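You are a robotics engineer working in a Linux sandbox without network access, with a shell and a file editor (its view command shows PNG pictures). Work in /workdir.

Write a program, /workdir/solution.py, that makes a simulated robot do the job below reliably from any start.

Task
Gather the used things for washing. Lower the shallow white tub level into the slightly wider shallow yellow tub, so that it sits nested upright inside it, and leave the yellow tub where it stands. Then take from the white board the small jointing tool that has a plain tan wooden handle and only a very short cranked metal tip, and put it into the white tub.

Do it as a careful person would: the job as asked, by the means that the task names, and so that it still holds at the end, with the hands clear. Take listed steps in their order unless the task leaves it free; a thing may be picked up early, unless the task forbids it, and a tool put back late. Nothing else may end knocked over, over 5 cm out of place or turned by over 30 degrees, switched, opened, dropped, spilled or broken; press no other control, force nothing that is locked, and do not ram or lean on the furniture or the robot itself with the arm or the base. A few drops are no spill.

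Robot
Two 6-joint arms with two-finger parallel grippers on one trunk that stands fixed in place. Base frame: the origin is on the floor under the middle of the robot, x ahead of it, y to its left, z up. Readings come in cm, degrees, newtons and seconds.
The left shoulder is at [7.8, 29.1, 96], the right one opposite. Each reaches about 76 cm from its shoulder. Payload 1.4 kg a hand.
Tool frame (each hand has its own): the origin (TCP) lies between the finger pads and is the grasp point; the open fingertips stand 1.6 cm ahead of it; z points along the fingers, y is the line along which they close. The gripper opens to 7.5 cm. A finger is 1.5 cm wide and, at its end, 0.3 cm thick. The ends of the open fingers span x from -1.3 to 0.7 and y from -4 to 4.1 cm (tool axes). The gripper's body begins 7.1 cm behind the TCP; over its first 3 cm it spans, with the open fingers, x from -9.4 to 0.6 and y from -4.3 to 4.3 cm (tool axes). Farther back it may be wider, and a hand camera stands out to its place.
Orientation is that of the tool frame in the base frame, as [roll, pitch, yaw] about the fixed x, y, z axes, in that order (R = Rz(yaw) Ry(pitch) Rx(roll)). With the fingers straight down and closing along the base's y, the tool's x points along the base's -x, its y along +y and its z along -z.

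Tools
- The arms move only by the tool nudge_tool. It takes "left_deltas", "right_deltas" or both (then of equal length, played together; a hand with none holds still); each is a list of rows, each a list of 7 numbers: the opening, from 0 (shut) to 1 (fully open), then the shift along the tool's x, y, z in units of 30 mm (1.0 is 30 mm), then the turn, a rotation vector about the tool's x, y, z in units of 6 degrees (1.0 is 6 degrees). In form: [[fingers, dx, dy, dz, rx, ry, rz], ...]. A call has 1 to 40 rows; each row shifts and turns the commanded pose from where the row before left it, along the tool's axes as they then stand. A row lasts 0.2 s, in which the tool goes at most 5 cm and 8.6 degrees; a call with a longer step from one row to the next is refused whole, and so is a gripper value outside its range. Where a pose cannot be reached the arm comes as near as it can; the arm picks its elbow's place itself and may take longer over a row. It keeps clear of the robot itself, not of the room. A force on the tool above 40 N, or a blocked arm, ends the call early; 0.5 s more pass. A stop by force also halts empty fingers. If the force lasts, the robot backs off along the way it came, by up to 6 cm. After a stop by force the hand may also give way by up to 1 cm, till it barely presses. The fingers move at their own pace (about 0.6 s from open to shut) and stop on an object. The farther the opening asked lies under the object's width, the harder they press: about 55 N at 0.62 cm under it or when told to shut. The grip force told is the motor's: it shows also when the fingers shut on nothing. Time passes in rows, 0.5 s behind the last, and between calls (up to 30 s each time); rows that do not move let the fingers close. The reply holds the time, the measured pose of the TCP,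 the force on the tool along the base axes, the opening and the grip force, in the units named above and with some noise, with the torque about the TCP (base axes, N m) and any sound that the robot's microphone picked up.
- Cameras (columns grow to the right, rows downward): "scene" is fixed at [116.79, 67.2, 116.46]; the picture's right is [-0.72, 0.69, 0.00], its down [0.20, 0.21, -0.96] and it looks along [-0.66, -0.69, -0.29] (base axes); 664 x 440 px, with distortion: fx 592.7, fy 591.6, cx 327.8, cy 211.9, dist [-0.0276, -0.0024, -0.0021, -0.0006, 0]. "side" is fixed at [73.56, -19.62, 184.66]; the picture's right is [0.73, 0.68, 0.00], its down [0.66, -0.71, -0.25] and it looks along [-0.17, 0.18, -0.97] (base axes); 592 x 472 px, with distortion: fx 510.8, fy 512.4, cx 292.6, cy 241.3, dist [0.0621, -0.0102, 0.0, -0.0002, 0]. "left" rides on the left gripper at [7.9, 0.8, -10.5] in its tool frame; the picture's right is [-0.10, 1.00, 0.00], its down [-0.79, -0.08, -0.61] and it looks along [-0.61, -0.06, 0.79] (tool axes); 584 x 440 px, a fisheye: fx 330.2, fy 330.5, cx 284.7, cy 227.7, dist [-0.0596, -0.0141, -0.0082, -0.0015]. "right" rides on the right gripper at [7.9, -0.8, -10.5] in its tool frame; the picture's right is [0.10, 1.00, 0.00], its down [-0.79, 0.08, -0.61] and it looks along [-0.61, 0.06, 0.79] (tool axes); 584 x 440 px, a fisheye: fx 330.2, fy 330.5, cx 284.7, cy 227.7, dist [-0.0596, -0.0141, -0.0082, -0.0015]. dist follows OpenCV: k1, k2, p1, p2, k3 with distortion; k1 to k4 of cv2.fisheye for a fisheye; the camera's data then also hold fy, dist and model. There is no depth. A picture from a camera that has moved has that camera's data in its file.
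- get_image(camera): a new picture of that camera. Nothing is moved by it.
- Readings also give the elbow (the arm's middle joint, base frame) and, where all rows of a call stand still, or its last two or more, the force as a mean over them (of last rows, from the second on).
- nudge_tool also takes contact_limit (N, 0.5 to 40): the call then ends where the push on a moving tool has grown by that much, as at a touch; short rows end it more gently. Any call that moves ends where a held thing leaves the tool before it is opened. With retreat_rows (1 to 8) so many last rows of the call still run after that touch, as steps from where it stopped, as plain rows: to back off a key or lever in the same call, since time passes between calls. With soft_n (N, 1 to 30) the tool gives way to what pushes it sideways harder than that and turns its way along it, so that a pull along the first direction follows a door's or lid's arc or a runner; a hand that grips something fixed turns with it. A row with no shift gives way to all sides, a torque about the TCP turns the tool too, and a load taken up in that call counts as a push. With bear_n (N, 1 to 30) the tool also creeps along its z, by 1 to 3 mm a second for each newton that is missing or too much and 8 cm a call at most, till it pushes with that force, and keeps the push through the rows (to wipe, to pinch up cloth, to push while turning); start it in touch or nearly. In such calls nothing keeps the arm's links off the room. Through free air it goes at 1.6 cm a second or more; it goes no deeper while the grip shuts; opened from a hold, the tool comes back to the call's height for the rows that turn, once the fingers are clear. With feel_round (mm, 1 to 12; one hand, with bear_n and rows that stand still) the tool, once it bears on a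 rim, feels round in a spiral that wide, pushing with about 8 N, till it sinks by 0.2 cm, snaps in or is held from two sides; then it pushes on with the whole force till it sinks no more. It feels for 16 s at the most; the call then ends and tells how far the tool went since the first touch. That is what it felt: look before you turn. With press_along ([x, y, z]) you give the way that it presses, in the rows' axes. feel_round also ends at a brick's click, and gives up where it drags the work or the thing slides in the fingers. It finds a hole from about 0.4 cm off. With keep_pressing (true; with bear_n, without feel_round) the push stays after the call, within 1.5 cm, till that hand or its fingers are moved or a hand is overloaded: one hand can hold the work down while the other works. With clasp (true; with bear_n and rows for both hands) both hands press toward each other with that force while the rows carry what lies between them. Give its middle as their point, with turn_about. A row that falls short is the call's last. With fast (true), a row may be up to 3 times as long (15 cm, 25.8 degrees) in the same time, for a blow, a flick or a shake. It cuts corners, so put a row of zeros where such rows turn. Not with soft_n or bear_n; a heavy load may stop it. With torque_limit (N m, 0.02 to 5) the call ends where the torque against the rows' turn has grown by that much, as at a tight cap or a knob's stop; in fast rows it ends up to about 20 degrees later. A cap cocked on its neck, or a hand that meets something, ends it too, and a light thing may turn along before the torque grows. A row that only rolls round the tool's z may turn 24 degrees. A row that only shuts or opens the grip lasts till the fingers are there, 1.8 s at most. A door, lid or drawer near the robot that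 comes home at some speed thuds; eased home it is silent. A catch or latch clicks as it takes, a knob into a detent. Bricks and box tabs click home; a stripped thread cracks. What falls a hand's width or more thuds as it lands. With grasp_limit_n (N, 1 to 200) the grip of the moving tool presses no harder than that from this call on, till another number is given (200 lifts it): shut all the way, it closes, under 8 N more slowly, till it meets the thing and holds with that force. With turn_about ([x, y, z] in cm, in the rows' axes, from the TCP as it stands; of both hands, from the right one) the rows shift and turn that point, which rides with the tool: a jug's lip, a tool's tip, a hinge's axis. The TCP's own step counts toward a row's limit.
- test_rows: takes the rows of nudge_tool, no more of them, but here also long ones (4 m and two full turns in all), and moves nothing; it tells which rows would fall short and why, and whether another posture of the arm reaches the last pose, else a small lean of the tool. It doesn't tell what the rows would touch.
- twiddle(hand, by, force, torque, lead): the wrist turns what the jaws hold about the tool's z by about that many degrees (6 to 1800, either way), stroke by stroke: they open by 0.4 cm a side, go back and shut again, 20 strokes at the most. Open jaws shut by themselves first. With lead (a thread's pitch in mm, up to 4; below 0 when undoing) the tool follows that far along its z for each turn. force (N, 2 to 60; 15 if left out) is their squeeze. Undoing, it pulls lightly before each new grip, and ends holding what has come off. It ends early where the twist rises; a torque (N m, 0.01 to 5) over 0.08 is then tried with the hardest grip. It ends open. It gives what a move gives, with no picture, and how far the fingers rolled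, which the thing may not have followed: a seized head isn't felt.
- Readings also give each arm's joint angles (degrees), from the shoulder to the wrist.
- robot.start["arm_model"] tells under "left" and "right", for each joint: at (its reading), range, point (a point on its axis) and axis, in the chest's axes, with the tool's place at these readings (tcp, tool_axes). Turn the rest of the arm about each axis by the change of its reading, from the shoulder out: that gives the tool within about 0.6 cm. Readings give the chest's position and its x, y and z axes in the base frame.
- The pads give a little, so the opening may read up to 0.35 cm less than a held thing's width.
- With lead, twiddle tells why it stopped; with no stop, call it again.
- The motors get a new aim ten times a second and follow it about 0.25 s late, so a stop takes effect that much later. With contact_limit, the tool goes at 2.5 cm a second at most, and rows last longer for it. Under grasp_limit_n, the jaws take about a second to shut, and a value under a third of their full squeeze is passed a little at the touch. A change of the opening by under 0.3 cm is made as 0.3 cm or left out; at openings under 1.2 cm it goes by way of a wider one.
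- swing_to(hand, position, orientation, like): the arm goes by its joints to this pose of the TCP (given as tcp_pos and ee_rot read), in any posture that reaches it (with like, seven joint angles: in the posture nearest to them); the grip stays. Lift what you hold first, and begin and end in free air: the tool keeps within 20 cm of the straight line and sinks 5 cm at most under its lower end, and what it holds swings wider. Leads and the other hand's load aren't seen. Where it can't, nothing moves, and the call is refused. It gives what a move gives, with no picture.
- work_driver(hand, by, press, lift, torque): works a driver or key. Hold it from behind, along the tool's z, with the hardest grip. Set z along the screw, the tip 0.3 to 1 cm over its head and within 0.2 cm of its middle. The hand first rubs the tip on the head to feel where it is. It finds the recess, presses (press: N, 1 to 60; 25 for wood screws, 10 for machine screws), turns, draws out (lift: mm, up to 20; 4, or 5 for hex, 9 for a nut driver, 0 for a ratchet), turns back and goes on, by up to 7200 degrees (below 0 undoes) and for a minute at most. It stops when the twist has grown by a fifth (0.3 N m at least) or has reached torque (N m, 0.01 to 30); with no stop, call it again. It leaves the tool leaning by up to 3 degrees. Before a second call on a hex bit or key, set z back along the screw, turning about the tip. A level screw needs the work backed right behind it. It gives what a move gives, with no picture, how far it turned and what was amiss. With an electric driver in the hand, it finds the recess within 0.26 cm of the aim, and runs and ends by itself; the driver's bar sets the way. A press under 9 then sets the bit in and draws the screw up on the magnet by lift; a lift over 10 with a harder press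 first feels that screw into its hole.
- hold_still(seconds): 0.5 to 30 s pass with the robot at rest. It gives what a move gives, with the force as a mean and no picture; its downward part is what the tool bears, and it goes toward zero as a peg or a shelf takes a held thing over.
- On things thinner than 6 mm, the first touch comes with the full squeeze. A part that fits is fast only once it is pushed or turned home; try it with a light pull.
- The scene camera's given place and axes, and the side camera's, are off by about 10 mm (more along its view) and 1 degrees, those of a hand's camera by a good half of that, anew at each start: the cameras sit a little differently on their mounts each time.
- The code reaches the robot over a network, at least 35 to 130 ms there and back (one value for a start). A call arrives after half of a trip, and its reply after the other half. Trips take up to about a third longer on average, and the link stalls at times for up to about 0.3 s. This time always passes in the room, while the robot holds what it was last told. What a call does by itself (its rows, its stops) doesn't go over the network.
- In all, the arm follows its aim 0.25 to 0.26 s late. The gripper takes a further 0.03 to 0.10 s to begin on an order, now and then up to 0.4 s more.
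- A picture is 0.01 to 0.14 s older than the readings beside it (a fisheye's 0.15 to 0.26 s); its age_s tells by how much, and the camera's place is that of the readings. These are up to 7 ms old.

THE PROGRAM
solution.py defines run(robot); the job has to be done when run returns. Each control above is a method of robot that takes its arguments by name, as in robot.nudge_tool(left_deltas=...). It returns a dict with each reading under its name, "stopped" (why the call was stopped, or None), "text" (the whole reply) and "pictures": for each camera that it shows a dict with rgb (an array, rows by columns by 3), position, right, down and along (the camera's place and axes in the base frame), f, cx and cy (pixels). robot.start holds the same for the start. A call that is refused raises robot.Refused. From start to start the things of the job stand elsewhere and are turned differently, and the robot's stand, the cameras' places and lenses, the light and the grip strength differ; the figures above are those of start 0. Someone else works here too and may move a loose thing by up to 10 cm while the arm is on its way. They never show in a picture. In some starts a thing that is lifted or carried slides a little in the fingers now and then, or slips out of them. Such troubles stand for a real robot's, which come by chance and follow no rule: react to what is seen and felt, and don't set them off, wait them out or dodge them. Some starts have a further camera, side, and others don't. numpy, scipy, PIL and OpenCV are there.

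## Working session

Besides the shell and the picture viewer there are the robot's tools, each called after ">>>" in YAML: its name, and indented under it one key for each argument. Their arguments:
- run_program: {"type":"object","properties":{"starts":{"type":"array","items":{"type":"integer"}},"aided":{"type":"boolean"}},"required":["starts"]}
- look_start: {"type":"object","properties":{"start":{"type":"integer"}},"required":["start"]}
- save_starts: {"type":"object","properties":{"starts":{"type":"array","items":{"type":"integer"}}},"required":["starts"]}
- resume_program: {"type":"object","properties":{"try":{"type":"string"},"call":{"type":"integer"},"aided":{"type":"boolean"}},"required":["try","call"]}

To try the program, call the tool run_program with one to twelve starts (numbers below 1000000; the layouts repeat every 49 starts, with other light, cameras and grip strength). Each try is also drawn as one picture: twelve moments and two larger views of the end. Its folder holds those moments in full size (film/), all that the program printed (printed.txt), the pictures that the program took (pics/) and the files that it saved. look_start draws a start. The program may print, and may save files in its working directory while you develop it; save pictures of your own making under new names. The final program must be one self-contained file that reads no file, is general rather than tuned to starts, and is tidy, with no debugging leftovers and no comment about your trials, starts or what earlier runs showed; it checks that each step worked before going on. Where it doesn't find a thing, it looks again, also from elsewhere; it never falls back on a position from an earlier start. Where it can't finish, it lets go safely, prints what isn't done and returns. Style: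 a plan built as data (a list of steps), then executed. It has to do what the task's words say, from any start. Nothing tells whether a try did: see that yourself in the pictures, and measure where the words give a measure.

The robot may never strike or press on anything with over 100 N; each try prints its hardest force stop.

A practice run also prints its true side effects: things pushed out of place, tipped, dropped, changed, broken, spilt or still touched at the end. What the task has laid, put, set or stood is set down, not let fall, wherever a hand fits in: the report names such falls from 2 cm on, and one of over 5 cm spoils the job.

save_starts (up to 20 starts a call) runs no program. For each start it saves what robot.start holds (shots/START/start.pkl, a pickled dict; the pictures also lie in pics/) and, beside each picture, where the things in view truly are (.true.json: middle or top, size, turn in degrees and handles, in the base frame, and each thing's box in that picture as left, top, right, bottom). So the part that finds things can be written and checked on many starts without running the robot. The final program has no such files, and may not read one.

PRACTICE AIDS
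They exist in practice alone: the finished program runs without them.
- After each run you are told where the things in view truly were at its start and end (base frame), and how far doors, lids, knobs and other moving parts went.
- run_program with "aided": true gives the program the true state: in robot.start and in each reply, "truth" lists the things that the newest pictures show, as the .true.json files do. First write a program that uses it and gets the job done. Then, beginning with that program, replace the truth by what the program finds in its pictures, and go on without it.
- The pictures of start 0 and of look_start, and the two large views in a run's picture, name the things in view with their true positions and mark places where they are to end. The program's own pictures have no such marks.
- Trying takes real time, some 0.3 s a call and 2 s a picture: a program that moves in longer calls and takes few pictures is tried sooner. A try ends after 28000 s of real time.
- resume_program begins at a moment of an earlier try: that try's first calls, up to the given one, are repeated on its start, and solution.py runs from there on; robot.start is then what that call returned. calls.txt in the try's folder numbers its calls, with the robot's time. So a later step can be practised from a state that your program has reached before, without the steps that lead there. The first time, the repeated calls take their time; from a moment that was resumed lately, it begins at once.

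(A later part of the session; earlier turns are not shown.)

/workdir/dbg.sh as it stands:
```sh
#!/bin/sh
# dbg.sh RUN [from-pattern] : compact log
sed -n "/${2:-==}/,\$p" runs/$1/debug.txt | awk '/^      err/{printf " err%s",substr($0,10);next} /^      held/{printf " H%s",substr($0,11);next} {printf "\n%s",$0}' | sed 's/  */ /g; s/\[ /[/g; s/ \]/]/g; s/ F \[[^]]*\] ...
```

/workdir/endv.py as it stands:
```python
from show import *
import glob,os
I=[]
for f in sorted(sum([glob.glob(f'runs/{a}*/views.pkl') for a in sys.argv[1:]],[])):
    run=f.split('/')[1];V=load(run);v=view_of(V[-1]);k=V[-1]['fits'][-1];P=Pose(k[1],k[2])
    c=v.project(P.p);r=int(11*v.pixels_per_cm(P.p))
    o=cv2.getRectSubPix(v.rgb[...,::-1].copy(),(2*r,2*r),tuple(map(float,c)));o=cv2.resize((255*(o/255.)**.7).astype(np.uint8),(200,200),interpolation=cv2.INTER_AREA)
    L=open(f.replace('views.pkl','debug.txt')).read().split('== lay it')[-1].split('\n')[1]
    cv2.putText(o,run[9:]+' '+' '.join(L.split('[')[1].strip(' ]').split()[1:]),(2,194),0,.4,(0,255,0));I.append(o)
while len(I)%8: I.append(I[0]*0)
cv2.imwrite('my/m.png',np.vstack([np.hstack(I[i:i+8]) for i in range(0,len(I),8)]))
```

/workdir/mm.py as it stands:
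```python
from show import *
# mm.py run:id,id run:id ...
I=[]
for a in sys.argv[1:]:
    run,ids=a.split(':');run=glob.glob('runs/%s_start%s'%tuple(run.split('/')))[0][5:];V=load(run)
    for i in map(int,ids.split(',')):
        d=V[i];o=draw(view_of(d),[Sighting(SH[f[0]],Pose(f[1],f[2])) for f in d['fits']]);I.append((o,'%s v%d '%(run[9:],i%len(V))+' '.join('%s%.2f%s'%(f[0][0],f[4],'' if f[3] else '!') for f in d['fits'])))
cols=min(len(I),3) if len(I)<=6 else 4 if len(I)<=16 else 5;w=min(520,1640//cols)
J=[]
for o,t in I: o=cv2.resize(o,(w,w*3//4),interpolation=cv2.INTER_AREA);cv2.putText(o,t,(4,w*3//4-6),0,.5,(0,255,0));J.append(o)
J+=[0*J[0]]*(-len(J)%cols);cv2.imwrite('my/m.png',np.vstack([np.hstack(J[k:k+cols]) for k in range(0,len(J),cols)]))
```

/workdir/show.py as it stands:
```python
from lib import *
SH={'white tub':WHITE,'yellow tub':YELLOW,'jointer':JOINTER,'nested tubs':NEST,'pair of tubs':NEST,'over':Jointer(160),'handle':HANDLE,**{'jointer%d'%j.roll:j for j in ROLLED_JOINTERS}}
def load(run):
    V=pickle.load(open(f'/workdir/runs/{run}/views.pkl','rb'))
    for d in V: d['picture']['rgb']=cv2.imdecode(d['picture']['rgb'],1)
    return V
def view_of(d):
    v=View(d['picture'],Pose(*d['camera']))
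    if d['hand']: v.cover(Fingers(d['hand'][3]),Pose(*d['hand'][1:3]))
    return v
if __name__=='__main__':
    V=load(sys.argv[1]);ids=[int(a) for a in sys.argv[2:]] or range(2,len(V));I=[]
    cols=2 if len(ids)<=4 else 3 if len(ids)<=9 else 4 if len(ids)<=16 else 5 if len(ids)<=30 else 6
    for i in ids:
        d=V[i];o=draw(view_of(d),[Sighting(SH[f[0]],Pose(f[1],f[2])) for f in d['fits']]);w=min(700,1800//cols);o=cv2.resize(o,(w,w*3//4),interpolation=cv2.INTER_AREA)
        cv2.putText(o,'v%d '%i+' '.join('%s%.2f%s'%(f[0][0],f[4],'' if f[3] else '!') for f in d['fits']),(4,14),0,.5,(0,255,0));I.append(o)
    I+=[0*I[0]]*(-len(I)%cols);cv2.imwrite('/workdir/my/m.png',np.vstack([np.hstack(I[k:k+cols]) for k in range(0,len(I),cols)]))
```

```bash
cd /workdir && cat src/80_job.py src/90_debug.py
```

```text
# ---------------------------------------------------------------- the job

CLEAR_Z = BENCH_Z + 11.0        # hands travel above this height
SURVEY = [(0, 41, 96, 12), (0, 53, 100, 38), (-28, 42, 96, 14), (24, 42, 96, 14), (-24, 53, 100, 38), (20, 53, 100, 38),
          (0, 26, 98, 5), (-55, 40, 96, 14), (-40, 26, 98, 5)]       # angle, distance, height, lean
HELD_WIDTH = {WHITE.name: (0.2, 1.1), JOINTER.name: (1.8, 2.9)}
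OUT_OF_REACH = 60.0             # no grip that costs more is tried


class Job:
    """The hands, what is known of the things, and the steps of the plan."""

    def __init__(self, robot):
        self.robot = robot
        readings = dict(robot.start)
        self.hands = [Hand(robot, readings, side) for side in ("right", "left")]
        self.fixed_cameras = [name for name in ("side", "scene") if name in readings["pictures"]]
        self.hand = self.hands[0]
        self.known = {}         # a thing's name: its latest sighting
        self.grasp = None       # the latest grip's plan
        self.held = None        # the carried thing's sighting, in the tool frame
        self.source = None      # the tool's pose where the carried thing was taken
        self.inward = None      # along the bench, toward the white tub's first place: loads keep to that side of its end
        self.bare_yellow = None  # the whiteness of the yellow tub's inside
        self.empty_tub = None   # the look of the nested tub's inside before the jointer goes in
        self.first_sight = None  # the view and the sighting with which the jointer was found on the board

    def pose_of(self, shape):
        return self.known[shape.name].pose

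    def distance(self, point):
        return min(hand.linkage.distance(point) for hand in self.hands)

    # -- looking

    def fixed_views(self):
        for name in self.fixed_cameras:
            yield View(self.robot.get_image(camera=name)["pictures"][name])

    def survey_views(self):
        for hand in self.hands:
            self.use(hand)
            hand.opening = FULL_OPENING
            for post in SURVEY:
                hand.travel(hand.outpost(*post), CLEAR_Z)
                yield hand.look()

    def close_view(self, point):
        """A picture of a point from the hand that can come nearest to it."""
        (_, pose), hand = min(((hand.vantage(point, CLEAR_Z), hand) for hand in self.hands), key=lambda pair: pair[0][0])
        self.use(hand)
        hand.opening = FULL_OPENING
        hand.travel(pose, CLEAR_Z)
        return hand.look()

    def locate(self, shape, height, views):
        """Go through views until one shows the thing, at about that height, and a close look bears it out."""
        for view in views:
            found = search(view, shape, np.array([50.0, 0.0, height]), 60.0)
            if found and self.distance(found.middle) < 85.0:
                point = found.middle * [1, 1, 0] + Z * height
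                view = self.close_view(point)
                found = search(view, shape, point, 12.0)
                if found and found.merit > 0.48:
                    self.known[shape.name] = found
                    return view
        raise Setback(f"can't find the {shape.name}")

    def is_other_tool(self, handle):
        """Whether a handle already lay there, away from the jointer, when that was first found."""
        view, jointer = self.first_sight
        if norm(handle(HANDLE.middle) - jointer.middle) < 4.5:
            return False
        before = fit(view, HANDLE, handle, 0.6, 2.5)
        return before.score > 0.42 and before.seen > 0.4

    def recover_jointer(self):
        """Look round the place where the jointer was lost. True once two looks agree on where it lies."""
        lost, heading = self.known[JOINTER.name].middle * [1, 1, 0] + Z * JOINTER_Z, self.pose_of(JOINTER).R[:, 0]
        places, sightings = [lost, *(lost + 11.0 * toward(np.arange(180, -180, -60.0)))], []
        while places and len(sightings) < 8:
            place = places.pop(0)
            found = search_fallen(self.close_view(place), place, heading, self.is_other_tool)
            if found and norm(found.middle - lost) < 19.0:
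                sightings.append(found)
                alike = sorted((s for s in sightings if norm(s.middle - found.middle) < 3.0), key=lambda s: -s.merit)
                if len(alike) == 1:
                    places.insert(0, found.middle * [1, 1, 0] + [-2.0, 3.0, JOINTER_Z])
                elif alike[0].merit + alike[1].merit > 0.92:
                    self.known[JOINTER.name] = alike[0]
                    return True
        return False

    def observe(self, shape, view=None):
        """Measure a thing anew with the working hand's camera; returns how far that moves it."""
        view, last = view or self.hand.look(), self.known[shape.name]
        found = follow(view, last)
        if not found or found.merit < 0.58:
            rival = search(view, last.shape, last.middle, 15.0)
            if rival and (not found or rival.merit > found.merit + 0.01 * norm(rival.middle - last.middle)):
                found = rival
        if not found:
            raise Setback(f"the {shape.name} isn't in sight where it was")
        self.known[shape.name] = found
        return norm(found.middle - last.middle)

    def look_into_nest(self):
        """Measure the pair of tubs, always from the same place; returns the look of the inside."""
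        place = self.pose_of(YELLOW).raised(SEATED).p
        view = self.close_view(place)
        found = search(view, NEST, place, 9.0)
        if not found or (whiteness(view, found.pose) or 0.0) < self.bare_yellow + 0.2:
            raise Setback("the white tub isn't seen in the yellow one")
        self.known[NEST.name] = found
        return inside_of(view, found.pose)

    def inspect_load(self):
        """Measure how the carried thing sits in the hand; returns the view, with that thing covered."""
        self.check_grip()
        view, tool = self.hand.look(), self.hand.pose
        found = follow_held(view, self.held, tool)
        if not found:
            raise Setback(f"the {self.held.shape.name} isn't seen in the hand")
        self.held = Sighting(found.shape, tool.inverse() @ found.pose)
        view.cover(found.shape, found.pose)
        return view

    # -- handling

    def park(self, hand):
        rest = hand.outpost(40, 25, 102, 5)
        if norm(hand.pose.p - rest.p) > 4.0:
            hand.travel(rest, CLEAR_Z)

    def use(self, hand):
        """Make this the working hand, with the other out of its way."""
        if hand is not self.hand:
            self.park(self.hand)
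        self.hand = hand

    def grip_on(self, shape):
        """The tool's pose for the planned grip: on the thing as last seen, and leaning as planned."""
        pose = self.pose_of(shape)
        return Pose(pose(self.grasp.grip.p), pose.levelled().R @ self.grasp.grip.R)

    def stand_off(self, shape, planner, other):
        """Plan a grip on a thing with regard to another, and look from near by. True if it is where it was."""
        found = self.known[shape.name]
        level = Sighting(found.shape, Pose(found.middle, found.pose.levelled().R) @ Pose(-found.shape.middle))
        plans = [(planner(hand.linkage, level, self.pose_of(other).levelled()), hand) for hand in self.hands]
        self.grasp, hand = min(plans, key=lambda pair: pair[0].cost)
        if self.grasp.cost > OUT_OF_REACH:
            raise Setback(f"the {shape.name} is out of reach")
        self.use(hand)
        hand.opening = FULL_OPENING
        hand.travel(standoff(self.grip_on(shape)), CLEAR_Z)
        return self.observe(shape) < 1.5

    def close_in(self, shape):
        """Bring the open fingers round a thing, measuring it anew at each stop. False if it has been moved."""
        hand = self.hand
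        hand.opening = self.grasp.opening
        for station, tolerance, pace in ((hover, 0.5, 1.2), (lambda pose: pose, 0.35, 0.8)):
            for _ in range(3):
                goal = hand.linkage.eased(station(self.grip_on(shape)), 0.8, spare=1.0)
                self.check(hand.settle(goal, pace=pace))
                propped = np.clip(hand.pose.p[2] - goal.p[2], 0.0, 0.8)     # by a finger that rests on the board
                if self.observe(shape) > 2.0:
                    hand.move(hover(hand.pose), pace=1.5)
                    return False
                miss = hand.pose.inverse()(station(self.grip_on(shape)).raised(propped).p)
                if abs(miss * [0.6, 1.0, 1.0]).max() < tolerance:
                    break
        return True

    def bed_in(self):
        """A finger that rests on the board keeps the hand high; nearly shut, the fingers sink round the handle."""
        hand = self.hand
        high = min(hand.pose.p[2] - self.grip_on(JOINTER).p[2], 0.8)
        if high > 0.2:
            hand.opening = 2 * Jointer.RADIUS + 0.2
            hand.move(hand.pose.raised(-high), pace=0.3)

    def take(self, shape, planner, other):
        if not any(self.stand_off(shape, planner, other) and self.close_in(shape) for _ in range(6)):
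            raise Setback(f"the {shape.name} is seen elsewhere each time")
        hand, found = self.hand, self.known[shape.name]
        in_hand = self.grasp.squared.inverse()
        if shape is JOINTER:
            self.bed_in()
            in_hand = hand.pose.inverse() @ found.pose @ self.grasp.grip @ in_hand
        self.source, self.held = hand.pose, Sighting(found.shape, in_hand)
        hand.set_opening(0.0)
        self.check_grip()

    @staticmethod
    def check(stopped):
        if stopped:
            raise Setback(stopped)

    def check_grip(self):
        least, most = HELD_WIDTH[self.held.shape.name]
        if not least < self.hand.width < most:
            raise Setback(f"the fingers don't hold the {self.held.shape.name}")

    def carry(self, *goals, pace=2.0):
        self.check(self.hand.move(*goals, pace=pace))
        self.check_grip()

    def line_up(self, target, tool_goal):
        """Bring the load over its target, measuring both anew after each move."""
        for attempt in range(6):
            self.check(self.hand.settle(tool_goal(), pace=1.2))
            self.observe(target, self.inspect_load())
            if norm(tool_goal().p - self.hand.pose.p) < 0.3 + 0.08 * attempt:
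                return
        raise Setback(f"can't line up with the {target.name}")

    def release(self, play):
        self.known[self.held.shape.name], self.held = Sighting(self.held.shape, self.hand.pose @ self.held.pose), None
        self.hand.withdraw(play)

    def let_go(self):
        """After a setback: put back what the hand still holds, and lift it clear."""
        hand, back = self.hand, self.source
        if self.held and hand.width > 0.15:
            rise = excess(hand.pose.p[2], back.p[2]) + 7.0 * (norm((hand.pose.p - back.p)[:2]) > 3.0)
            hand.move(hand.pose.raised(back.p[2] + rise - hand.pose.p[2]), hand.linkage.leaned(back.raised(rise)),
                      back.raised(2.0), pace=2.0)
            hand.settle(back.raised(0.2), pace=0.8)
        if self.held:
            self.release(1.5)
        if hand.lowest() < CLEAR_Z:
            hand.move(hover(hand.pose), pace=1.5)

    # -- steps

    def clear_hands(self):
        for hand in self.hands:
            self.park(hand)

    def find_tubs(self):
        overviews = list(self.fixed_views())
        view = self.locate(YELLOW, BENCH_Z + YELLOW.height, chain(overviews, self.survey_views()))
        self.bare_yellow = whiteness(view, self.pose_of(YELLOW)) or 0.6
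        self.locate(WHITE, BENCH_Z + WHITE.height, chain(overviews, self.survey_views()))
        if self.inward is None:
            self.inward = toward(bearing(self.pose_of(WHITE).p - self.pose_of(YELLOW).p))

    def fetch_tub(self):
        if self.distance(self.pose_of(WHITE).p) > EASY_REACH:
            self.take(WHITE, plan_fetch, YELLOW)
            hand, tool = self.hand, self.hand.pose
            shift = plan_drawing(hand.linkage, tool, tool @ self.held.pose, self.pose_of(YELLOW))
            self.source = tool.shifted(shift)
            self.carry(tool.shifted(shift / 3).raised(0.8), self.source.raised(0.8), pace=1.2)
            self.check(hand.settle(self.source, pace=0.8))
            self.release(2.0)
            self.known[WHITE.name] = Sighting(WHITE, Pose(self.pose_of(WHITE).p))

    def pick_tub(self):
        self.take(WHITE, plan_tub, YELLOW)
        self.carry(self.hand.linkage.eased(self.hand.pose.raised(3.0), 2.0))
        self.inspect_load()
        if self.pinch_depth() < RIM_DEPTH / 2:
            raise Setback("the white tub has slid down in the fingers")

    def pinch_depth(self):
        return -Fingers(self.hand.width).lowest(self.held.pose.inverse())

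    def tool_over_yellow(self, height=TUB_HOVER, turn=0.0):
        """The tool's pose that holds the white tub on the yellow one's axis."""
        white, yellow = self.hand.pose @ self.held.pose, self.pose_of(YELLOW)
        R = aligning(white.R[:, 2], yellow.R[:, 2]) @ about(white.R[:, 2], turn) @ white.R
        return Pose(yellow(Z * height), R) @ self.held.pose.inverse()

    def nest_tub(self):
        hand = self.hand
        above = self.tool_over_yellow(TUB_HOVER + 1.4, self.grasp.swing)
        self.carry(hand.linkage.eased(hand.pose.raised(above.p[2] + 0.5 - hand.pose.p[2])), above)
        self.observe(YELLOW, self.inspect_load())
        self.line_up(YELLOW, self.tool_over_yellow)
        # The outer fingertip stops at the yellow rim, since it can wedge between the two walls.
        height = np.clip(self.pinch_depth() - 0.25, SEATED, SEATED + 1.45)
        self.check(hand.settle(self.tool_over_yellow(height), 0.4, pace=0.6))
        seat = hand.pose
        self.release(1.0)
        self.free_fingers(seat)

    def free_fingers(self, seat):
        """If the tubs have risen with the open hand: set them down, lift the white one a little and let go anew."""
        hand, nest = self.hand, self.pose_of(YELLOW).raised(SEATED)
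        for lift in (0.9, 1.2, 1.5):
            risen = follow(hand.look(), Sighting(NEST, (hand.pose @ seat.inverse() @ nest).raised(-0.7)))
            if not risen or risen.merit < 0.45 or risen.middle[2] < nest.p[2] + 1.2:
                return
            hand.settle(seat.raised(0.4), 0.4, pace=0.8)
            hand.set_opening(0.0)
            hand.move(seat.raised(lift), pace=0.6)
            hand.withdraw(1.0)

    def check_nest(self):
        self.empty_tub = self.look_into_nest()

    def find_jointer(self):
        if not (self.first_sight and self.recover_jointer()):
            self.first_sight = self.locate(JOINTER, JOINTER_Z, self.survey_views()), self.known[JOINTER.name]

    def pick_jointer(self):
        self.take(JOINTER, plan_jointer, NEST)
        hand = self.hand
        nearer = hand.linkage.eased(hand.pose.raised(2.0), 2.0, spare=4.0)
        self.carry(nearer, hand.linkage.leaned(nearer.raised(2.0)), pace=1.2)
        self.inspect_load()
        if self.held.shape is HANDLE:
            handle = hand.pose @ self.held.pose
            found = with_crank(hand.look(), handle, handle.R[:, 0])
            self.held = Sighting(found.shape, hand.pose.inverse() @ found.pose)

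    def lay_jointer(self):
        hand = self.hand
        laid = plan_laying(hand.linkage, self.held.shape, self.held.pose.inverse(), self.pose_of(NEST))

        def tool_at(height):
            """On a slant that takes the butt well past the rim and then up to the wall."""
            return self.pose_of(NEST) @ laid.shifted(height * (Z + 0.1 * laid.levelled().R[:, 0])) @ self.held.pose.inverse()

        above = tool_at(9.0)
        short = np.interp(above.R[2, 2], [-0.77, -0.35], [1.0, 7.0])        # a flat hand sees the tub only from before it
        above = above.shifted(-short * toward(bearing(above.R[:, 2])))
        above = above.raised(excess(self.pose_of(NEST).p[2] + 9.0, above.p[2]))
        lifted = hand.pose.raised(4.0)
        inside = lifted.blend(above, 0.4)
        inside = inside.shifted(self.inward * np.clip(61.0 - hand.linkage.distance(inside.p), 2.0, 7.0))
        self.carry(*map(hand.linkage.leaned, (lifted, inside, above)))
        self.observe(NEST, self.inspect_load())
        self.line_up(NEST, lambda: tool_at(6.8))
        self.check(hand.settle(tool_at(0.1), pace=0.8))
        self.release(1.4)

    def check_jointer(self):
        if changed_share(self.empty_tub, self.look_into_nest()) < 0.25:
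            raise Setback("the white tub still looks empty")


@dataclass
class Step:
    aim: str            # the part of the task that the step serves
    name: str
    action: object
    fallback: str       # the step to go on with after a setback
    tries: int = 6      # so many setbacks in this step end the job


NESTING = "nest the white tub in the yellow one"
GATHERING = "put the jointer into the white tub"
PLAN = [
    Step(NESTING, "clear the view", Job.clear_hands, fallback="clear the view"),
    Step(NESTING, "find the tubs", Job.find_tubs, fallback="clear the view", tries=3),
    Step(NESTING, "draw the white tub within easy reach", Job.fetch_tub, fallback="clear the view"),
    Step(NESTING, "pick up the white tub", Job.pick_tub, fallback="clear the view"),
    Step(NESTING, "lower it into the yellow tub", Job.nest_tub, fallback="see that it is nested"),
    Step(NESTING, "see that it is nested", Job.check_nest, fallback="clear the view"),
    Step(GATHERING, "find the jointer", Job.find_jointer, fallback="find the jointer", tries=3),
    Step(GATHERING, "pick up the jointer", Job.pick_jointer, fallback="find the jointer"),
    Step(GATHERING, "lay it into the white tub", Job.lay_jointer, fallback="see that it lies in the tub"),
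    Step(GATHERING, "see that it lies in the tub", Job.check_jointer, fallback="find the jointer"),
]


def attempt(job, name, action):
    """Do one step; False if it did not work out."""
    try:
        action(job)
    except (Setback, job.robot.Refused, ValueError) as why:
        print(f"Setback in '{name}': {why}")
        return False
    return True


def run(robot):
    job, names = Job(robot), [step.name for step in PLAN]
    at, tries_left = 0, {step.name: step.tries for step in PLAN}
    while at < len(PLAN) and tries_left[names[at]]:
        step = PLAN[at]
        if attempt(job, step.name, step.action):
            at += 1
        else:
            attempt(job, "let go", Job.let_go)
            tries_left[step.name] -= 1
            at = names.index(step.fallback)
    attempt(job, "take the hands clear", Job.clear_hands)
    undone = dict.fromkeys(step.aim for step in PLAN[at:])
    print("Not done: " + "; ".join(undone) if undone else "Done: the tubs are nested and the jointer lies in the white one.")


# ======== development only
import pickle, time, traceback
np.set_printoptions(precision=1, suppress=True, linewidth=200)
_LOG = open("debug.txt", "w"); _VIEWS = []; _N = [0]; _FITS = []
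def _p(*a): print(*a, file=_LOG); _LOG.flush()
_play = Hand.play
def play(self, steps, **k):
    r = _play(self, steps, **k); _N[0] += (len(steps) + 41) // 40; R = self.readings
    _p("  #%d t%.0f" % (_N[0], R["t"]), self.side[0], "n%d" % len(steps), self.pose.p, "w", self.width, "g", R[self.side + "_grasp_force"], "F", R[self.side + "_force"], r or "",
       [l for l in R["text"].split("\n") if not l.startswith(("left_", "right_", "chest", "t:")) and "joints allow" not in l] or "")
    return r
Hand.play = play
_move = Hand.move
def move(self, *goals, **k):
    r = _move(self, *goals, **k); g = goals[-1]
    _p("      err", self.pose.p - g.p, "%.1f" % self.pose.gap(g)[1], "margins %.1f %.0f" % self.linkage.margins(g))
    return r
Hand.move = move
_init = View.__init__
def init(self, picture, camera=None):
    _init(self, picture, camera); self.id = len(_VIEWS)
    _VIEWS.append(dict(picture=picture, camera=(self.camera.p, self.camera.R), fits=[], hand=None))
    if len(_VIEWS) > 2: _N[0] += 1
View.__init__ = init
_look = Hand.look
def look(self):
    v = _look(self); _VIEWS[-1]["hand"] = (self.side, self.pose.p, self.pose.R, self.width); return v
Hand.look = look
_best_of = best_of
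def _key(s): return "handle" if s is HANDLE else s.name + (str(s.roll) if getattr(s, "roll", 0) else "")
def best_of(view, guesses, *a, **k):
    _FITS = guesses
    f = _best_of(view, guesses, *a, **k)
    b = f or (max(_FITS, key=lambda f: f.merit) if _FITS else None)
    if b:
        _VIEWS[view.id]["fits"].append((_key(b.shape), b.pose.p, b.pose.R, f is not None, b.merit))
        _p("  v%d" % view.id, _key(b.shape), "OK" if f else "NO", "of", len(guesses), "like %.2f score %.2f seen %.2f" % (b.merit, b.score, b.seen), b.middle, rotvec_of(b.pose.R).round(0),
           ("col %.2f" % (whiteness(view, b.pose) or -1)) if isinstance(b.shape, Tub) else "mot %.3f" % mottling(view, b.pose))
    return f
_inspect = Job.inspect_load
def inspect_load(self, *a, **k):
    v = _inspect(self, *a, **k); _p("      held", self.held.middle, rotvec_of(self.held.pose.R).round(0)); return v
Job.inspect_load = inspect_load
_cheapest = cheapest
def cheapest(*a):
    r = _cheapest(*a); _p("  plan %.1f" % r[1], r[0].round(1)); return r
def _wrap(step):
    action = step.action
    def act(job):
        _p("==", step.name)
        try: return action(job)
        except Setback as e: _p("SETBACK", e); raise
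    step.action = act
for _s in PLAN: _wrap(_s)
_run = run
def run(robot):
    t = time.process_time()
    try: _run(robot)
    finally:
        for v in _VIEWS:
            v["picture"] = dict(v["picture"], rgb=cv2.imencode(".png", v["picture"]["rgb"])[1])
        pickle.dump(_VIEWS, open("views.pkl", "wb")); print("cpu %.0f views %d" % (time.process_time() - t, len(_VIEWS)))
```

>>> run_program:
  starts: [504,1000,1001,1002,1003,1004,1005,1006,1007,1008,1009,1010]

```text
start 504: the program ran to its end; ended at 167 s after 70 calls; force stops 0; side effects: none; picture: runs/039_start504/film.png
truly, at the start (base frame, cm): adhesive tub middle [66.1, 7.6, 79.4], turned 168.0 degrees; mortar tub middle [49.4, -3.5, 79.7], turned 26.0 degrees; short jointer middle [59.5, -35.8, 79.2], turned 22.0 degrees
truly, at the end (base frame, cm): adhesive tub middle [49.2, -3.4, 80.7], turned 128.0 degrees; mortar tub middle [49.3, -3.4, 79.7], turned 29.0 degrees; short jointer middle [51.5, -4.0, 82.7], turned 33.0 degrees; pointing jointer middle [64.3, -46.1, 79.2], turned -14.0 degrees
truly, parts that move: safety drawer slides from 0 (shut) to 330 (open) mm: 0 at the start, 0 to 0 on the way, 0 at the end
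Setback in 'pick up the jointer': the jointer isn't in sight where it was
Done: the tubs are nested and the jointer lies in the white one.
cpu 59 views 29

start 1000: the program ran to its end; ended at 132 s after 61 calls; force stops 0; side effects: none; picture: runs/039_start1000/film.png
truly, at the start (base frame, cm): adhesive tub middle [61.4, 14.4, 79.4], turned -41.0 degrees; mortar tub middle [45.4, -3.4, 79.7], turned 138.0 degrees; short jointer middle [63.0, -25.2, 79.2], turned 22.0 degrees
truly, at the end (base frame, cm): adhesive tub middle [45.3, -3.4, 80.7], turned -61.0 degrees; mortar tub middle [45.2, -3.4, 79.7], turned 137.0 degrees; short jointer middle [47.6, -3.4, 82.7], turned 40.0 degrees
truly, parts that move: safety drawer slides from 0 (shut) to 330 (open) mm: 0 at the start, 0 to 0 on the way, 0 at the end
Done: the tubs are nested and the jointer lies in the white one.
cpu 37 views 25

start 1001: the program ran to its end; ended at 295 s after 123 calls; force stops 0; side effects: none; picture: runs/039_start1001/film.png
truly, at the start (base frame, cm): adhesive tub middle [79.4, 29.3, 79.4], turned -117.0 degrees; mortar tub middle [61.2, 7.3, 79.7], turned -39.0 degrees; short jointer middle [63.0, -32.3, 79.2], turned 22.0 degrees
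truly, at the end (base frame, cm): adhesive tub middle [60.8, 7.3, 80.7], turned -141.0 degrees; mortar tub middle [60.9, 7.4, 79.7], turned -40.0 degrees; short jointer middle [62.7, 8.0, 83.2], turned 65.0 degrees
truly, parts that move: safety drawer slides from 0 (shut) to 330 (open) mm: 0 at the start, 0 to 0 on the way, 0 at the end; fixings drawer slides from 0 (shut) to 330 (open) mm: 0 at the start, 0 to 0 on the way, 0 at the end
Setback in 'lay it into the white tub': stopped in row 9 (right hand): the held thing left the tool; the commanded pose is now the measured one
Setback in 'see that it lies in the tub': the white tub still looks empty
Done: the tubs are nested and the jointer lies in the white one.
cpu 106 views 47

start 1002: the program ran to its end; ended at 137 s after 63 calls; force stops 0; side effects: none; picture: runs/039_start1002/film.png
truly, at the start (base frame, cm): adhesive tub middle [65.9, 21.5, 79.4], turned 132.0 degrees; mortar tub middle [49.3, -8.8, 79.7], turned 67.0 degrees; short jointer middle [63.0, -32.3, 79.2], turned 22.0 degrees
truly, at the end (base frame, cm): adhesive tub middle [49.2, -8.9, 80.7], turned 95.0 degrees; mortar tub middle [49.2, -8.8, 79.7], turned 68.0 degrees; short jointer middle [51.6, -9.4, 82.6], turned 37.0 degrees
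truly, parts that move: safety drawer slides from 0 (shut) to 330 (open) mm: 0 at the start, 0 to 0 on the way, 0 at the end; fixings drawer slides from 0 (shut) to 330 (open) mm: 0 at the start, 0 to 0 on the way, 0 at the end
Done: the tubs are nested and the jointer lies in the white one.
cpu 38 views 25

start 1003: the program ran to its end; ended at 133 s after 59 calls; force stops 0; side effects: none; picture: runs/039_start1003/film.png
truly, at the start (base frame, cm): adhesive tub middle [48.6, 24.2, 79.4], turned 132.0 degrees; mortar tub middle [39.5, -18.9, 79.7], turned 166.0 degrees; short jointer middle [77.4, -23.3, 79.2], turned 67.0 degrees
truly, at the end (base frame, cm): adhesive tub middle [38.6, -18.7, 80.7], turned 107.0 degrees; mortar tub middle [38.5, -18.6, 79.7], turned 169.0 degrees; short jointer middle [40.5, -18.9, 83.1], turned 27.0 degrees
truly, parts that move: safety drawer slides from 0 (shut) to 330 (open) mm: 0 at the start, 0 to 0 on the way, 0 at the end; fixings drawer slides from 0 (shut) to 330 (open) mm: 0 at the start, 0 to 0 on the way, 0 at the end
Done: the tubs are nested and the jointer lies in the white one.
cpu 33 views 24

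start 1004: the program ran to its end; ended at 156 s after 74 calls; force stops 0; side effects: none; picture: runs/039_start1004/film.png
truly, at the start (base frame, cm): adhesive tub middle [70.1, 29.9, 79.4], turned -152.0 degrees; mortar tub middle [55.5, 4.7, 79.7], turned -143.0 degrees; short jointer middle [63.0, -32.3, 79.2], turned 22.0 degrees
truly, at the end (base frame, cm): adhesive tub middle [55.4, 4.9, 80.7], turned 153.0 degrees; mortar tub middle [55.4, 4.9, 79.7], turned -142.0 degrees; short jointer middle [57.9, 4.8, 82.6], turned 47.0 degrees
truly, parts that move: safety drawer slides from 0 (shut) to 330 (open) mm: 0 at the start, 0 to 0 on the way, 0 at the end; fixings drawer slides from 0 (shut) to 330 (open) mm: 0 at the start, 0 to 0 on the way, 0 at the end
Done: the tubs are nested and the jointer lies in the white one.
cpu 37 views 29

start 1005: the program ran to its end; ended at 149 s after 70 calls; force stops 0; side effects: none; picture: runs/039_start1005/film.png
truly, at the start (base frame, cm): adhesive tub middle [58.1, 21.3, 79.4], turned -73.0 degrees; mortar tub middle [43.4, 7.5, 79.7], turned 103.0 degrees; short jointer middle [55.9, -32.3, 79.2], turned 22.0 degrees
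truly, at the end (base frame, cm): adhesive tub middle [43.3, 7.3, 80.7], turned -99.0 degrees; mortar tub middle [43.3, 7.2, 79.7], turned 103.0 degrees; short jointer middle [45.6, 7.8, 82.5], turned 50.0 degrees; pointing jointer middle [60.7, -42.6, 79.2], turned -14.0 degrees
truly, parts that move: safety drawer slides from 0 (shut) to 330 (open) mm: 0 at the start, 0 to 0 on the way, 0 at the end
Done: the tubs are nested and the jointer lies in the white one.
cpu 43 views 27

start 1006: the program ran to its end; ended at 147 s after 63 calls; force stops 0; side effects: none; picture: runs/039_start1006/film.png
truly, at the start (base frame, cm): adhesive tub middle [45.6, 28.6, 79.4], turned -89.0 degrees; mortar tub middle [46.6, -10.6, 79.7], turned -88.0 degrees; short jointer middle [72.4, -38.3, 79.2], turned 67.0 degrees; tan rag middle [61.3, -16.4, 76.5], its own corners [[63.8, -7.2, 76.9], [55.9, -19.4, 76.3], [64.0, -25.2, 76.7], [56.0, -13.2, 76.3]], 62% lying open; safety drawer middle [48.5, -8.2, 63.4], slid to 0.0 (shut 0.0, open 33.0)
truly, at the end (base frame, cm): adhesive tub middle [46.5, -10.6, 80.7], turned -147.0 degrees; mortar tub middle [46.4, -10.6, 79.7], turned -89.0 degrees; short jointer middle [48.8, -10.3, 82.5], turned 47.0 degrees
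truly, parts that move: safety drawer slides from 0 (shut) to 330 (open) mm: 0 at the start, 0 to 0 on the way, 0 at the end; fixings drawer slides from 0 (shut) to 330 (open) mm: 0 at the start, 0 to 0 on the way, 0 at the end
Done: the tubs are nested and the jointer lies in the white one.
cpu 42 views 26

start 1007: the program ran to its end; ended at 219 s after 99 calls; force stops 0; side effects: none; picture: runs/039_start1007/film.png
truly, at the start (base frame, cm): adhesive tub middle [74.2, 24.3, 79.4], turned 163.0 degrees; mortar tub middle [44.0, 2.1, 79.7], turned -21.0 degrees; short jointer middle [59.5, -35.8, 79.2], turned 22.0 degrees
truly, at the end (base frame, cm): adhesive tub middle [44.0, 2.1, 80.7], turned 109.0 degrees; mortar tub middle [44.0, 2.2, 79.7], turned -22.0 degrees; short jointer middle [46.3, 2.2, 82.7], turned 49.0 degrees; pointing jointer middle [64.3, -46.2, 79.2], turned -14.0 degrees
truly, parts that move: safety drawer slides from 0 (shut) to 330 (open) mm: 0 at the start, 0 to 0 on the way, 0 at the end; fixings drawer slides from 0 (shut) to 330 (open) mm: 0 at the start, 0 to 0 on the way, 0 at the end
Setback in 'lower it into the yellow tub': the white tub isn't seen in the hand
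Setback in 'see that it is nested': the white tub isn't seen in the yellow one
Done: the tubs are nested and the jointer lies in the white one.
cpu 54 views 38

start 1008: the program ran to its end; ended at 148 s after 69 calls; force stops 0; side effects: none; picture: runs/039_start1008/film.png
truly, at the start (base frame, cm): adhesive tub middle [70.6, 9.1, 79.4], turned -35.0 degrees; mortar tub middle [40.3, 2.8, 79.7], turned -122.0 degrees; short jointer middle [55.9, -32.3, 79.2], turned 22.0 degrees
truly, at the end (base frame, cm): adhesive tub middle [40.1, 2.8, 80.7], turned -30.0 degrees; mortar tub middle [40.0, 2.7, 79.7], turned -124.0 degrees; short jointer middle [42.5, 3.1, 82.7], turned 52.0 degrees; pointing jointer middle [60.7, -42.6, 79.2], turned -14.0 degrees
truly, parts that move: safety drawer slides from 0 (shut) to 330 (open) mm: 0 at the start, 0 to 0 on the way, 0 at the end
Done: the tubs are nested and the jointer lies in the white one.
cpu 39 views 26

start 1009: the program ran to its end; ended at 137 s after 64 calls; force stops 0; side effects: none; picture: runs/039_start1009/film.png
truly, at the start (base frame, cm): adhesive tub middle [68.7, 32.1, 79.4], turned -76.0 degrees; mortar tub middle [44.3, 7.1, 79.7], turned 83.0 degrees; short jointer middle [59.5, -28.8, 79.2], turned 22.0 degrees
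truly, at the end (base frame, cm): adhesive tub middle [44.4, 7.3, 80.7], turned -134.0 degrees; mortar tub middle [44.4, 7.4, 79.7], turned 82.0 degrees; short jointer middle [46.6, 7.7, 82.6], turned 56.0 degrees; pointing jointer middle [64.3, -39.1, 79.2], turned -14.0 degrees
truly, parts that move: safety drawer slides from 0 (shut) to 330 (open) mm: 0 at the start, 0 to 0 on the way, 0 at the end; fixings drawer slides from 0 (shut) to 330 (open) mm: 0 at the start, 0 to 0 on the way, 0 at the end
Done: the tubs are nested and the jointer lies in the white one.
cpu 35 views 25

start 1010: the program ran to its end; ended at 151 s after 69 calls; force stops 0; side effects: none; picture: runs/039_start1010/film.png
truly, at the start (base frame, cm): adhesive tub middle [58.5, 26.8, 79.4], turned 135.0 degrees; mortar tub middle [45.7, -1.4, 79.7], turned -71.0 degrees; short jointer middle [59.5, -28.8, 79.2], turned 22.0 degrees
truly, at the end (base frame, cm): adhesive tub middle [46.0, -1.8, 80.7], turned 101.0 degrees; mortar tub middle [46.0, -1.9, 79.7], turned -71.0 degrees; short jointer middle [48.4, -1.8, 82.7], turned 46.0 degrees; pointing jointer middle [64.3, -39.1, 79.2], turned -14.0 degrees
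truly, parts that move: safety drawer slides from 0 (shut) to 330 (open) mm: 0 at the start, 0 to 0 on the way, 0 at the end
Done: the tubs are nested and the jointer lies in the white one.
cpu 44 views 28
```

```bash
cd /workdir && python endv.py 039; cat sb.sh; ./dbg.sh 039_start1007 "== pick up the white" 220 | head -70
```

```text
#!/bin/sh
./dbg.sh $1 "==" ${4:-125} | grep -v "^ plan [0-9]\{3,\}" | grep -B${2:-7} -m${3:-3} SETBACK | sed 's/ g [0-9.]*//; s/ of [0-9]* / /; s/ like//'

== pick up the white tub
 plan 3741.5 [0.7 52 -20 90.7 41]
 plan 0.9 [-0.6 45.5 0.8 -35.8 -34.6]
 #8 t24 l n8 [63.1 24.4 88.6] w 7.49 g 0.1 err [-0 -0.2 -0.2] 0.5 m 8.7 74
 v6 white tub OK of 3 like 0.75 sc 0.75 seen 1.00 [74.4 24.6 81] [1 2 -0] col 1.05
 #10 t29 l n11 [70.1 19.1 82.9] w 4.49 g 0.1 err [-0.1 -0 -0.3] 0.3 m 2.6 48
 #11 t30 l n2 [70 19.2 83.3] w 4.49 g 0.1 err [-0.1 0.1 0.1] 0.1 m 2.6 48
 v7 white tub OK of 3 like 0.58 sc 0.58 seen 0.88 [74.9 24.4 81.6] [1 1 -0] col 1.01
 v7 white tub OK of 5 like 0.51 sc 0.58 seen 0.88 [74.9 24.4 81.6] [1 1 0] col 1.02
 #13 t34 l n6 [71.2 19.4 80.9] w 4.49 g 0.0 err [0.2 -0.1 0.4] 0.5 m 2.0 44
 #14 t36 l n2 [71 19.4 80.3] w 4.49 g 0.1 err [-0 -0.1 -0.2] 0.4 m 2.0 44
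 v8 white tub OK of 3 like 0.84 sc 0.84 seen 0.95 [75.2 24.4 81.6] [1 1 -0] col 0.70
 #16 t38 l n2 [71.2 19.5 80.4] w 0.59 g 52.9 
 #17 t39 l n3 [69.5 19.7 82.1] w 0.59 g 53.0 err [-0.3 0 -1.2] 1.7 m 3.0 51
 v9 white tub OK of 3 like 0.87 sc 0.87 seen 0.79 [72.9 24.6 83.3] [1 3 1] col 0.74 H [0.1 6.1 0] [-46 -123 4]
== lower it into the yellow tub
 #19 t46 l n23 [40.4 -1.8 91] w 0.51 g 53.0 err [-0.6 -0 0.3] 0.6 m 15.5 69
 v10 white tub OK of 5 like 0.45 sc 0.45 seen 0.81 [43.9 3 92.5] [-1 -3 -1] col 1.08
SETBACK the white tub isn't seen in the hand
 #21 t54 l n32 [70.6 19.5 82.3] w 0.43 g 53.1 err [-0.4 0.1 -0] 0.9 m 1.7 42
 #22 t56 l n3 [71.4 19.4 81.5] w 0.43 g 52.7 err [0.4 -0 1] 1.2 m 1.9 43
 #23 t57 l n2 [71.5 19.5 81.4] w 0.43 g 52.0 err [0.5 0.1 0.9] 1.4 m 1.9 43
 #24 t58 l n2 [71.5 19.4 81.3] w 0.43 g 53.6 err [0.5 -0 0.8] 1.5 m 1.9 43
 #25 t60 l n2 [71.1 19.4 80.3] w 1.91 g 1.3 
 #26 t63 l n10 [69.3 20.2 84.9] w 1.91 g 0.0 err [-0.2 0.1 -0.7] 1.4 m 3.0 51
 #27 t65 l n3 [68.9 19.9 88.3] w 1.91 g 0.2 err [-0 0.3 0.2] 0.4 m 2.4 47
== see that it is nested
 plan 0.1 [14.7 25.4 0]
 plan 0.0 [8.3 25 0]
 #28 t68 l n12 [40.4 5.1 95.7] w 7.49 g 0.1 err [-0 -0.1 -0.2] 0.5 m 3.7 12
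 v11 pair of tubs OK of 5 like 0.64 sc 0.64 seen 1.00 [43 4.1 84.7] [3 2 0] col 0.37
SETBACK the white tub isn't seen in the yellow one
== clear the view
 #30 t74 l n16 [25 45.9 102.3] w 7.49 g 0.1 err [-0.2 -0.2 0.3] 0.3 m 12.1 8
== find the tubs
 v12 yellow tub OK of 5 like 0.81 sc 0.88 seen 1.00 [44.8 1.1 84.8] [-4 0 0] col 0.74
 plan 0.0 [13.1 25.2 0.1]
 plan 0.0 [10.4 25.1 -0.1]
 #33 t80 l n16 [40.8 3 95.9] w 7.49 g 0.1 err [-0.1 -0.2 0.6] 0.7 m 3.4 14
 v14 yellow tub OK of 5 like 0.73 sc 0.80 seen 1.00 [44 3.5 82.7] [3 2 -0] col 0.40
 v12 white tub OK of 5 like 0.73 sc 0.80 seen 1.00 [73.3 21.9 84.9] [0 -8 0] col 1.23
 plan 4.0 [45 40.3 0.2]
 plan 1.1 [32.9 29.1 -0.7]
 #35 t85 l n11 [61 22.9 94.5] w 7.49 g 0.1 err [-0.1 0.1 0] 1.0 m 2.7 38
 v15 white tub OK of 5 like 0.73 sc 0.80 seen 1.00 [73.1 23.8 81.3] [1 2 -0] col 1.21
== draw the white tub within easy reach
== pick up the white tub
 plan 2738.9 [-0.8 52 20 -13.1 41.6]
 plan 0.8 [0.9 43.4 -0.4 25.7 -35.1]
 #37 t90 l n8 [62.6 25.8 88.1] w 7.49 g 0.0 err [-0 -0.3 -1.1] 1.1 m 8.4 71
 v16 white tub OK of 3 like 0.75 sc 0.75 seen 1.00 [73.3 23.9 80.9] [2 2 -0] col 1.18
 #39 t93 l n10 [70 30 82.5] w 4.49 g 0.0 err [-0.1 -0 -0.8] 1.0 m 2.8 50
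 #40 t95 l n2 [70 29.9 82.5] w 4.49 g 0.1 err [-0.1 -0.1 -0.9] 0.6 m 2.8 50
 #41 t96 l n1 [70 30 83.2] w 4.49 g 0.0 err [-0.1 -0 -0.2] 0.6 m 2.8 50
 v17 white tub OK of 3 like 0.59 sc 0.59 seen 0.92 [73.8 23.7 81.3] [1 2 -0] col 1.09
 #43 t98 l n2 [70.5 29.7 84] w 4.49 g 0.0 err [-0.1 -0.1 0.2] 0.2 m 2.2 46
 #44 t99 l n1 [70.6 29.9 83.8] w 4.49 g 0.0 err [-0 0.1 0.1] 0.1 m 2.2 46
 v18 white tub OK of 3 like 0.62 sc 0.62 seen 0.90 [73.8 23.6 81.3] [1 2 -0] col 1.11
 #46 t102 l n5 [70.7 29.2 80.1] w 4.49 g 0.1 err [-0.2 -0 -0.3] 0.6 m 2.4 47
 #47 t104 l n3 [70.9 29.3 80.3] w 4.49 g 0.1 err [0 0.1 -0.2] 0.1 m 2.4 47
 v19 white tub OK of 3 like 0.82 sc 0.82 seen 0.95 [74.2 23.4 81.3] [1 4 0] col 0.83
 #49 t106 l n2 [71.3 29.1 80.7] w 4.49 g 0.1 err [0.1 0.1 0.1] 0.2 m 2.0 44
 v20 white tub OK of 3 like 0.82 sc 0.82 seen 0.96 [74.2 23.3 81.2] [2 3 -0] col 0.86
 #51 t108 l n2 [71.3 29 80.7] w 0.62 g 52.8 
 #52 t110 l n3 [69.6 29.1 83.4] w 0.62 g 52.9 err [-0.3 0.1 -0.3] 0.9 m 3.0 51
 v21 white tub OK of 3 like 0.88 sc 0.88 seen 0.89 [72.5 23.7 84] [0 4 1] col 0.88 H [0.2 -6.1 0.7] [34 -127 4]
== lower it into the yellow tub
 #54 t116 l n20 [47.1 8.4 91] w 0.62 g 53.1 err [-0.5 0.2 -0.3] 0.7 m 15.3 70
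 v22 white tub OK of 3 like 0.82 sc 0.82 seen 0.89 [43.8 3.2 91.8] [1 3 -60] col 0.90 H [0.2 -6.1 0.6] [35 -129 3]
```

View /workdir/my/m.png

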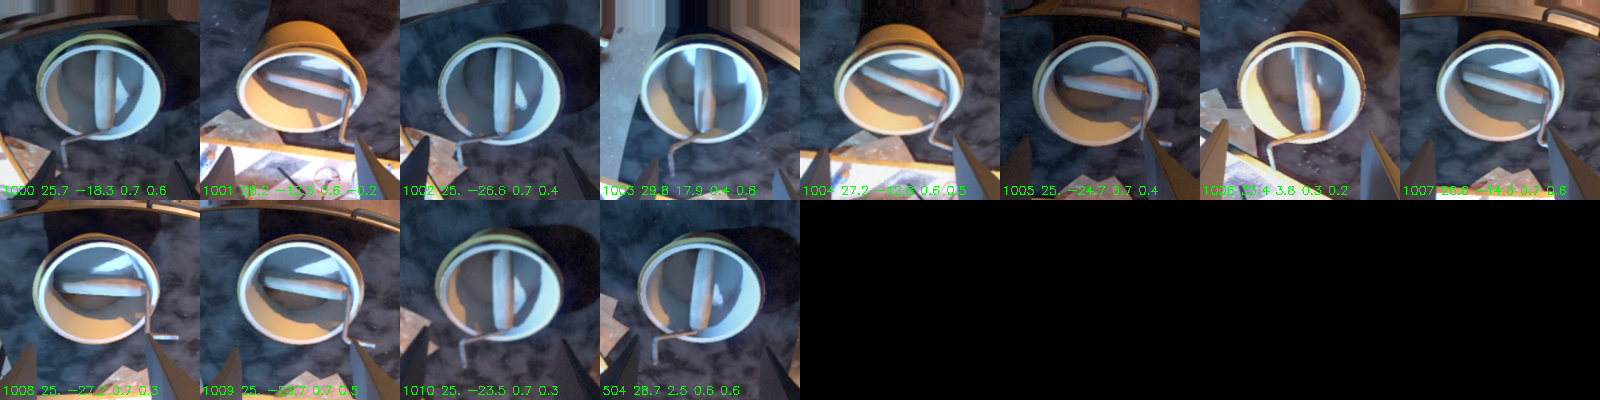

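```bash
cd /workdir && python mm.py 039/1007:9,10 && ./sb.sh 039_start504 12 2 200; ./sb.sh 039_start1001 12 2 200
```

```text
 #36 t80 r n6 [53.3 -32.9 91.8] w 7.5 err [0.1 0.1 0.6] 1.0 m 3.2 21
 v16 jointer OK 0.68 sc 0.67 seen 1.00 [57.5 -34.2 80.1] [-3 2 15] mot 0.001
== pick up the jointer
 plan -0.0 [7.2 23.3 6.7 0.3 -0 44.3 25.2 -20.9 0.7 0.5]
 #38 t86 r n6 [52 -35.9 90.7] w 7.5 err [0.1 0.2 -0.3] 0.9 m 7.0 36
 v17 jointer OK 0.55 sc 0.58 seen 1.00 [57.4 -34.4 80.1] [-3 2 16] mot 0.000
 v17 jointer OK 0.54 sc 0.57 seen 1.00 [57.5 -34.4 80] [-1 1 16] mot 0.000
 #40 t91 r n9 [58.1 -34.6 84.4] w 5.2 err [0.1 0.2 0.2] 0.7 m 3.8 39
 #41 t92 r n1 [58.3 -34.8 84.2] w 5.2 err [0.2 -0 0.1] 0.6 m 3.8 39
 #42 t94 r n1 [57.8 -34.7 84.1] w 5.2 err [-0.2 0 -0.1] 0.6 m 3.8 39
 v18 jointer NO 0.18 sc 0.13 seen 0.82 [56.6 -33.9 79.5] [-3 2 15] mot 0.000
 v18 jointer NO 0.24 sc 0.26 seen 1.00 [69.7 -51.4 79.3] [6 -1 159] mot 0.000
SETBACK the jointer isn't in sight where it was
 v24 jointer OK 0.60 sc 0.64 seen 1.00 [65.3 -31.8 78.3] [2 3 14] mot 0.000
 #66 t133 r n9 [65.9 -31.3 82.1] w 5.3 err [-0 0 -0.1] 0.3 m 3.8 56
 v25 jointer OK 0.60 sc 0.64 seen 1.00 [65.8 -31.6 78.5] [2 3 14] mot 0.015
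 #68 t136 r n4 [66.6 -31.5 79.3] w 5.3 err [0.1 -0.1 0.2] 0.4 m 3.7 55
 v26 jointer OK 0.58 sc 0.65 seen 0.86 [66 -31.9 78.5] [3 2 14] mot 0.028
 v26 jointer NO 0.18 sc 0.45 seen 0.74 [81.8 -30.2 78.3] [-0 3 -129] mot 0.010
 #70 t140 r n2 [66.7 -31.5 79.3] w 2.48 
 #71 t142 r n6 [65.7 -31.4 82.7] w 2.48 err [-0.4 0 -0.6] 1.2 m 3.7 55
 v27 jointer OK 0.60 sc 0.66 seen 0.77 [65.1 -31.7 81.9] [3 3 13] mot 0.041 H [1 -0 0.3] [4 -141 11]
== lay it into the white tub
 plan 1.4 [47.3 25 -5.6 0.7 1.2]
 #73 t145 r n23 [64.5 -19.3 88.3] w 0.0 stopped in row 9 (right hand): the held thing left the tool; the commanded pose is now the measured one ['stopped in row 9 (right hand): the held thing l
SETBACK stopped in row 9 (right hand): the held thing left the tool; the commanded pose is now the measured one
 #74 t147 r n2 [64.5 -19.3 88.3] w 1.5 
 #75 t149 r n8 [62.7 -19.8 93.4] w 1.5 err [-0.1 0 -0.1] 0.1 m 6.3 63
== see that it lies in the tub
 plan 1.1 [32.4 28.8 0.9]
 plan 0.5 [25.3 27.1 -0.9]
 #76 t154 r n16 [25.1 -45.8 102.1] w 1.5 err [-0 0.2 0.1] 0.4 m 12.1 8
 #77 t158 l n16 [53.3 10.1 95.5] w 7.5 err [0.1 0.2 -0] 0.7 m 2.8 28
 v28 pair of tubs OK 0.74 sc 0.74 seen 1.00 [60.8 7.3 83.5] [2 -3 0] col 1.28
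SETBACK the white tub still looks empty
```

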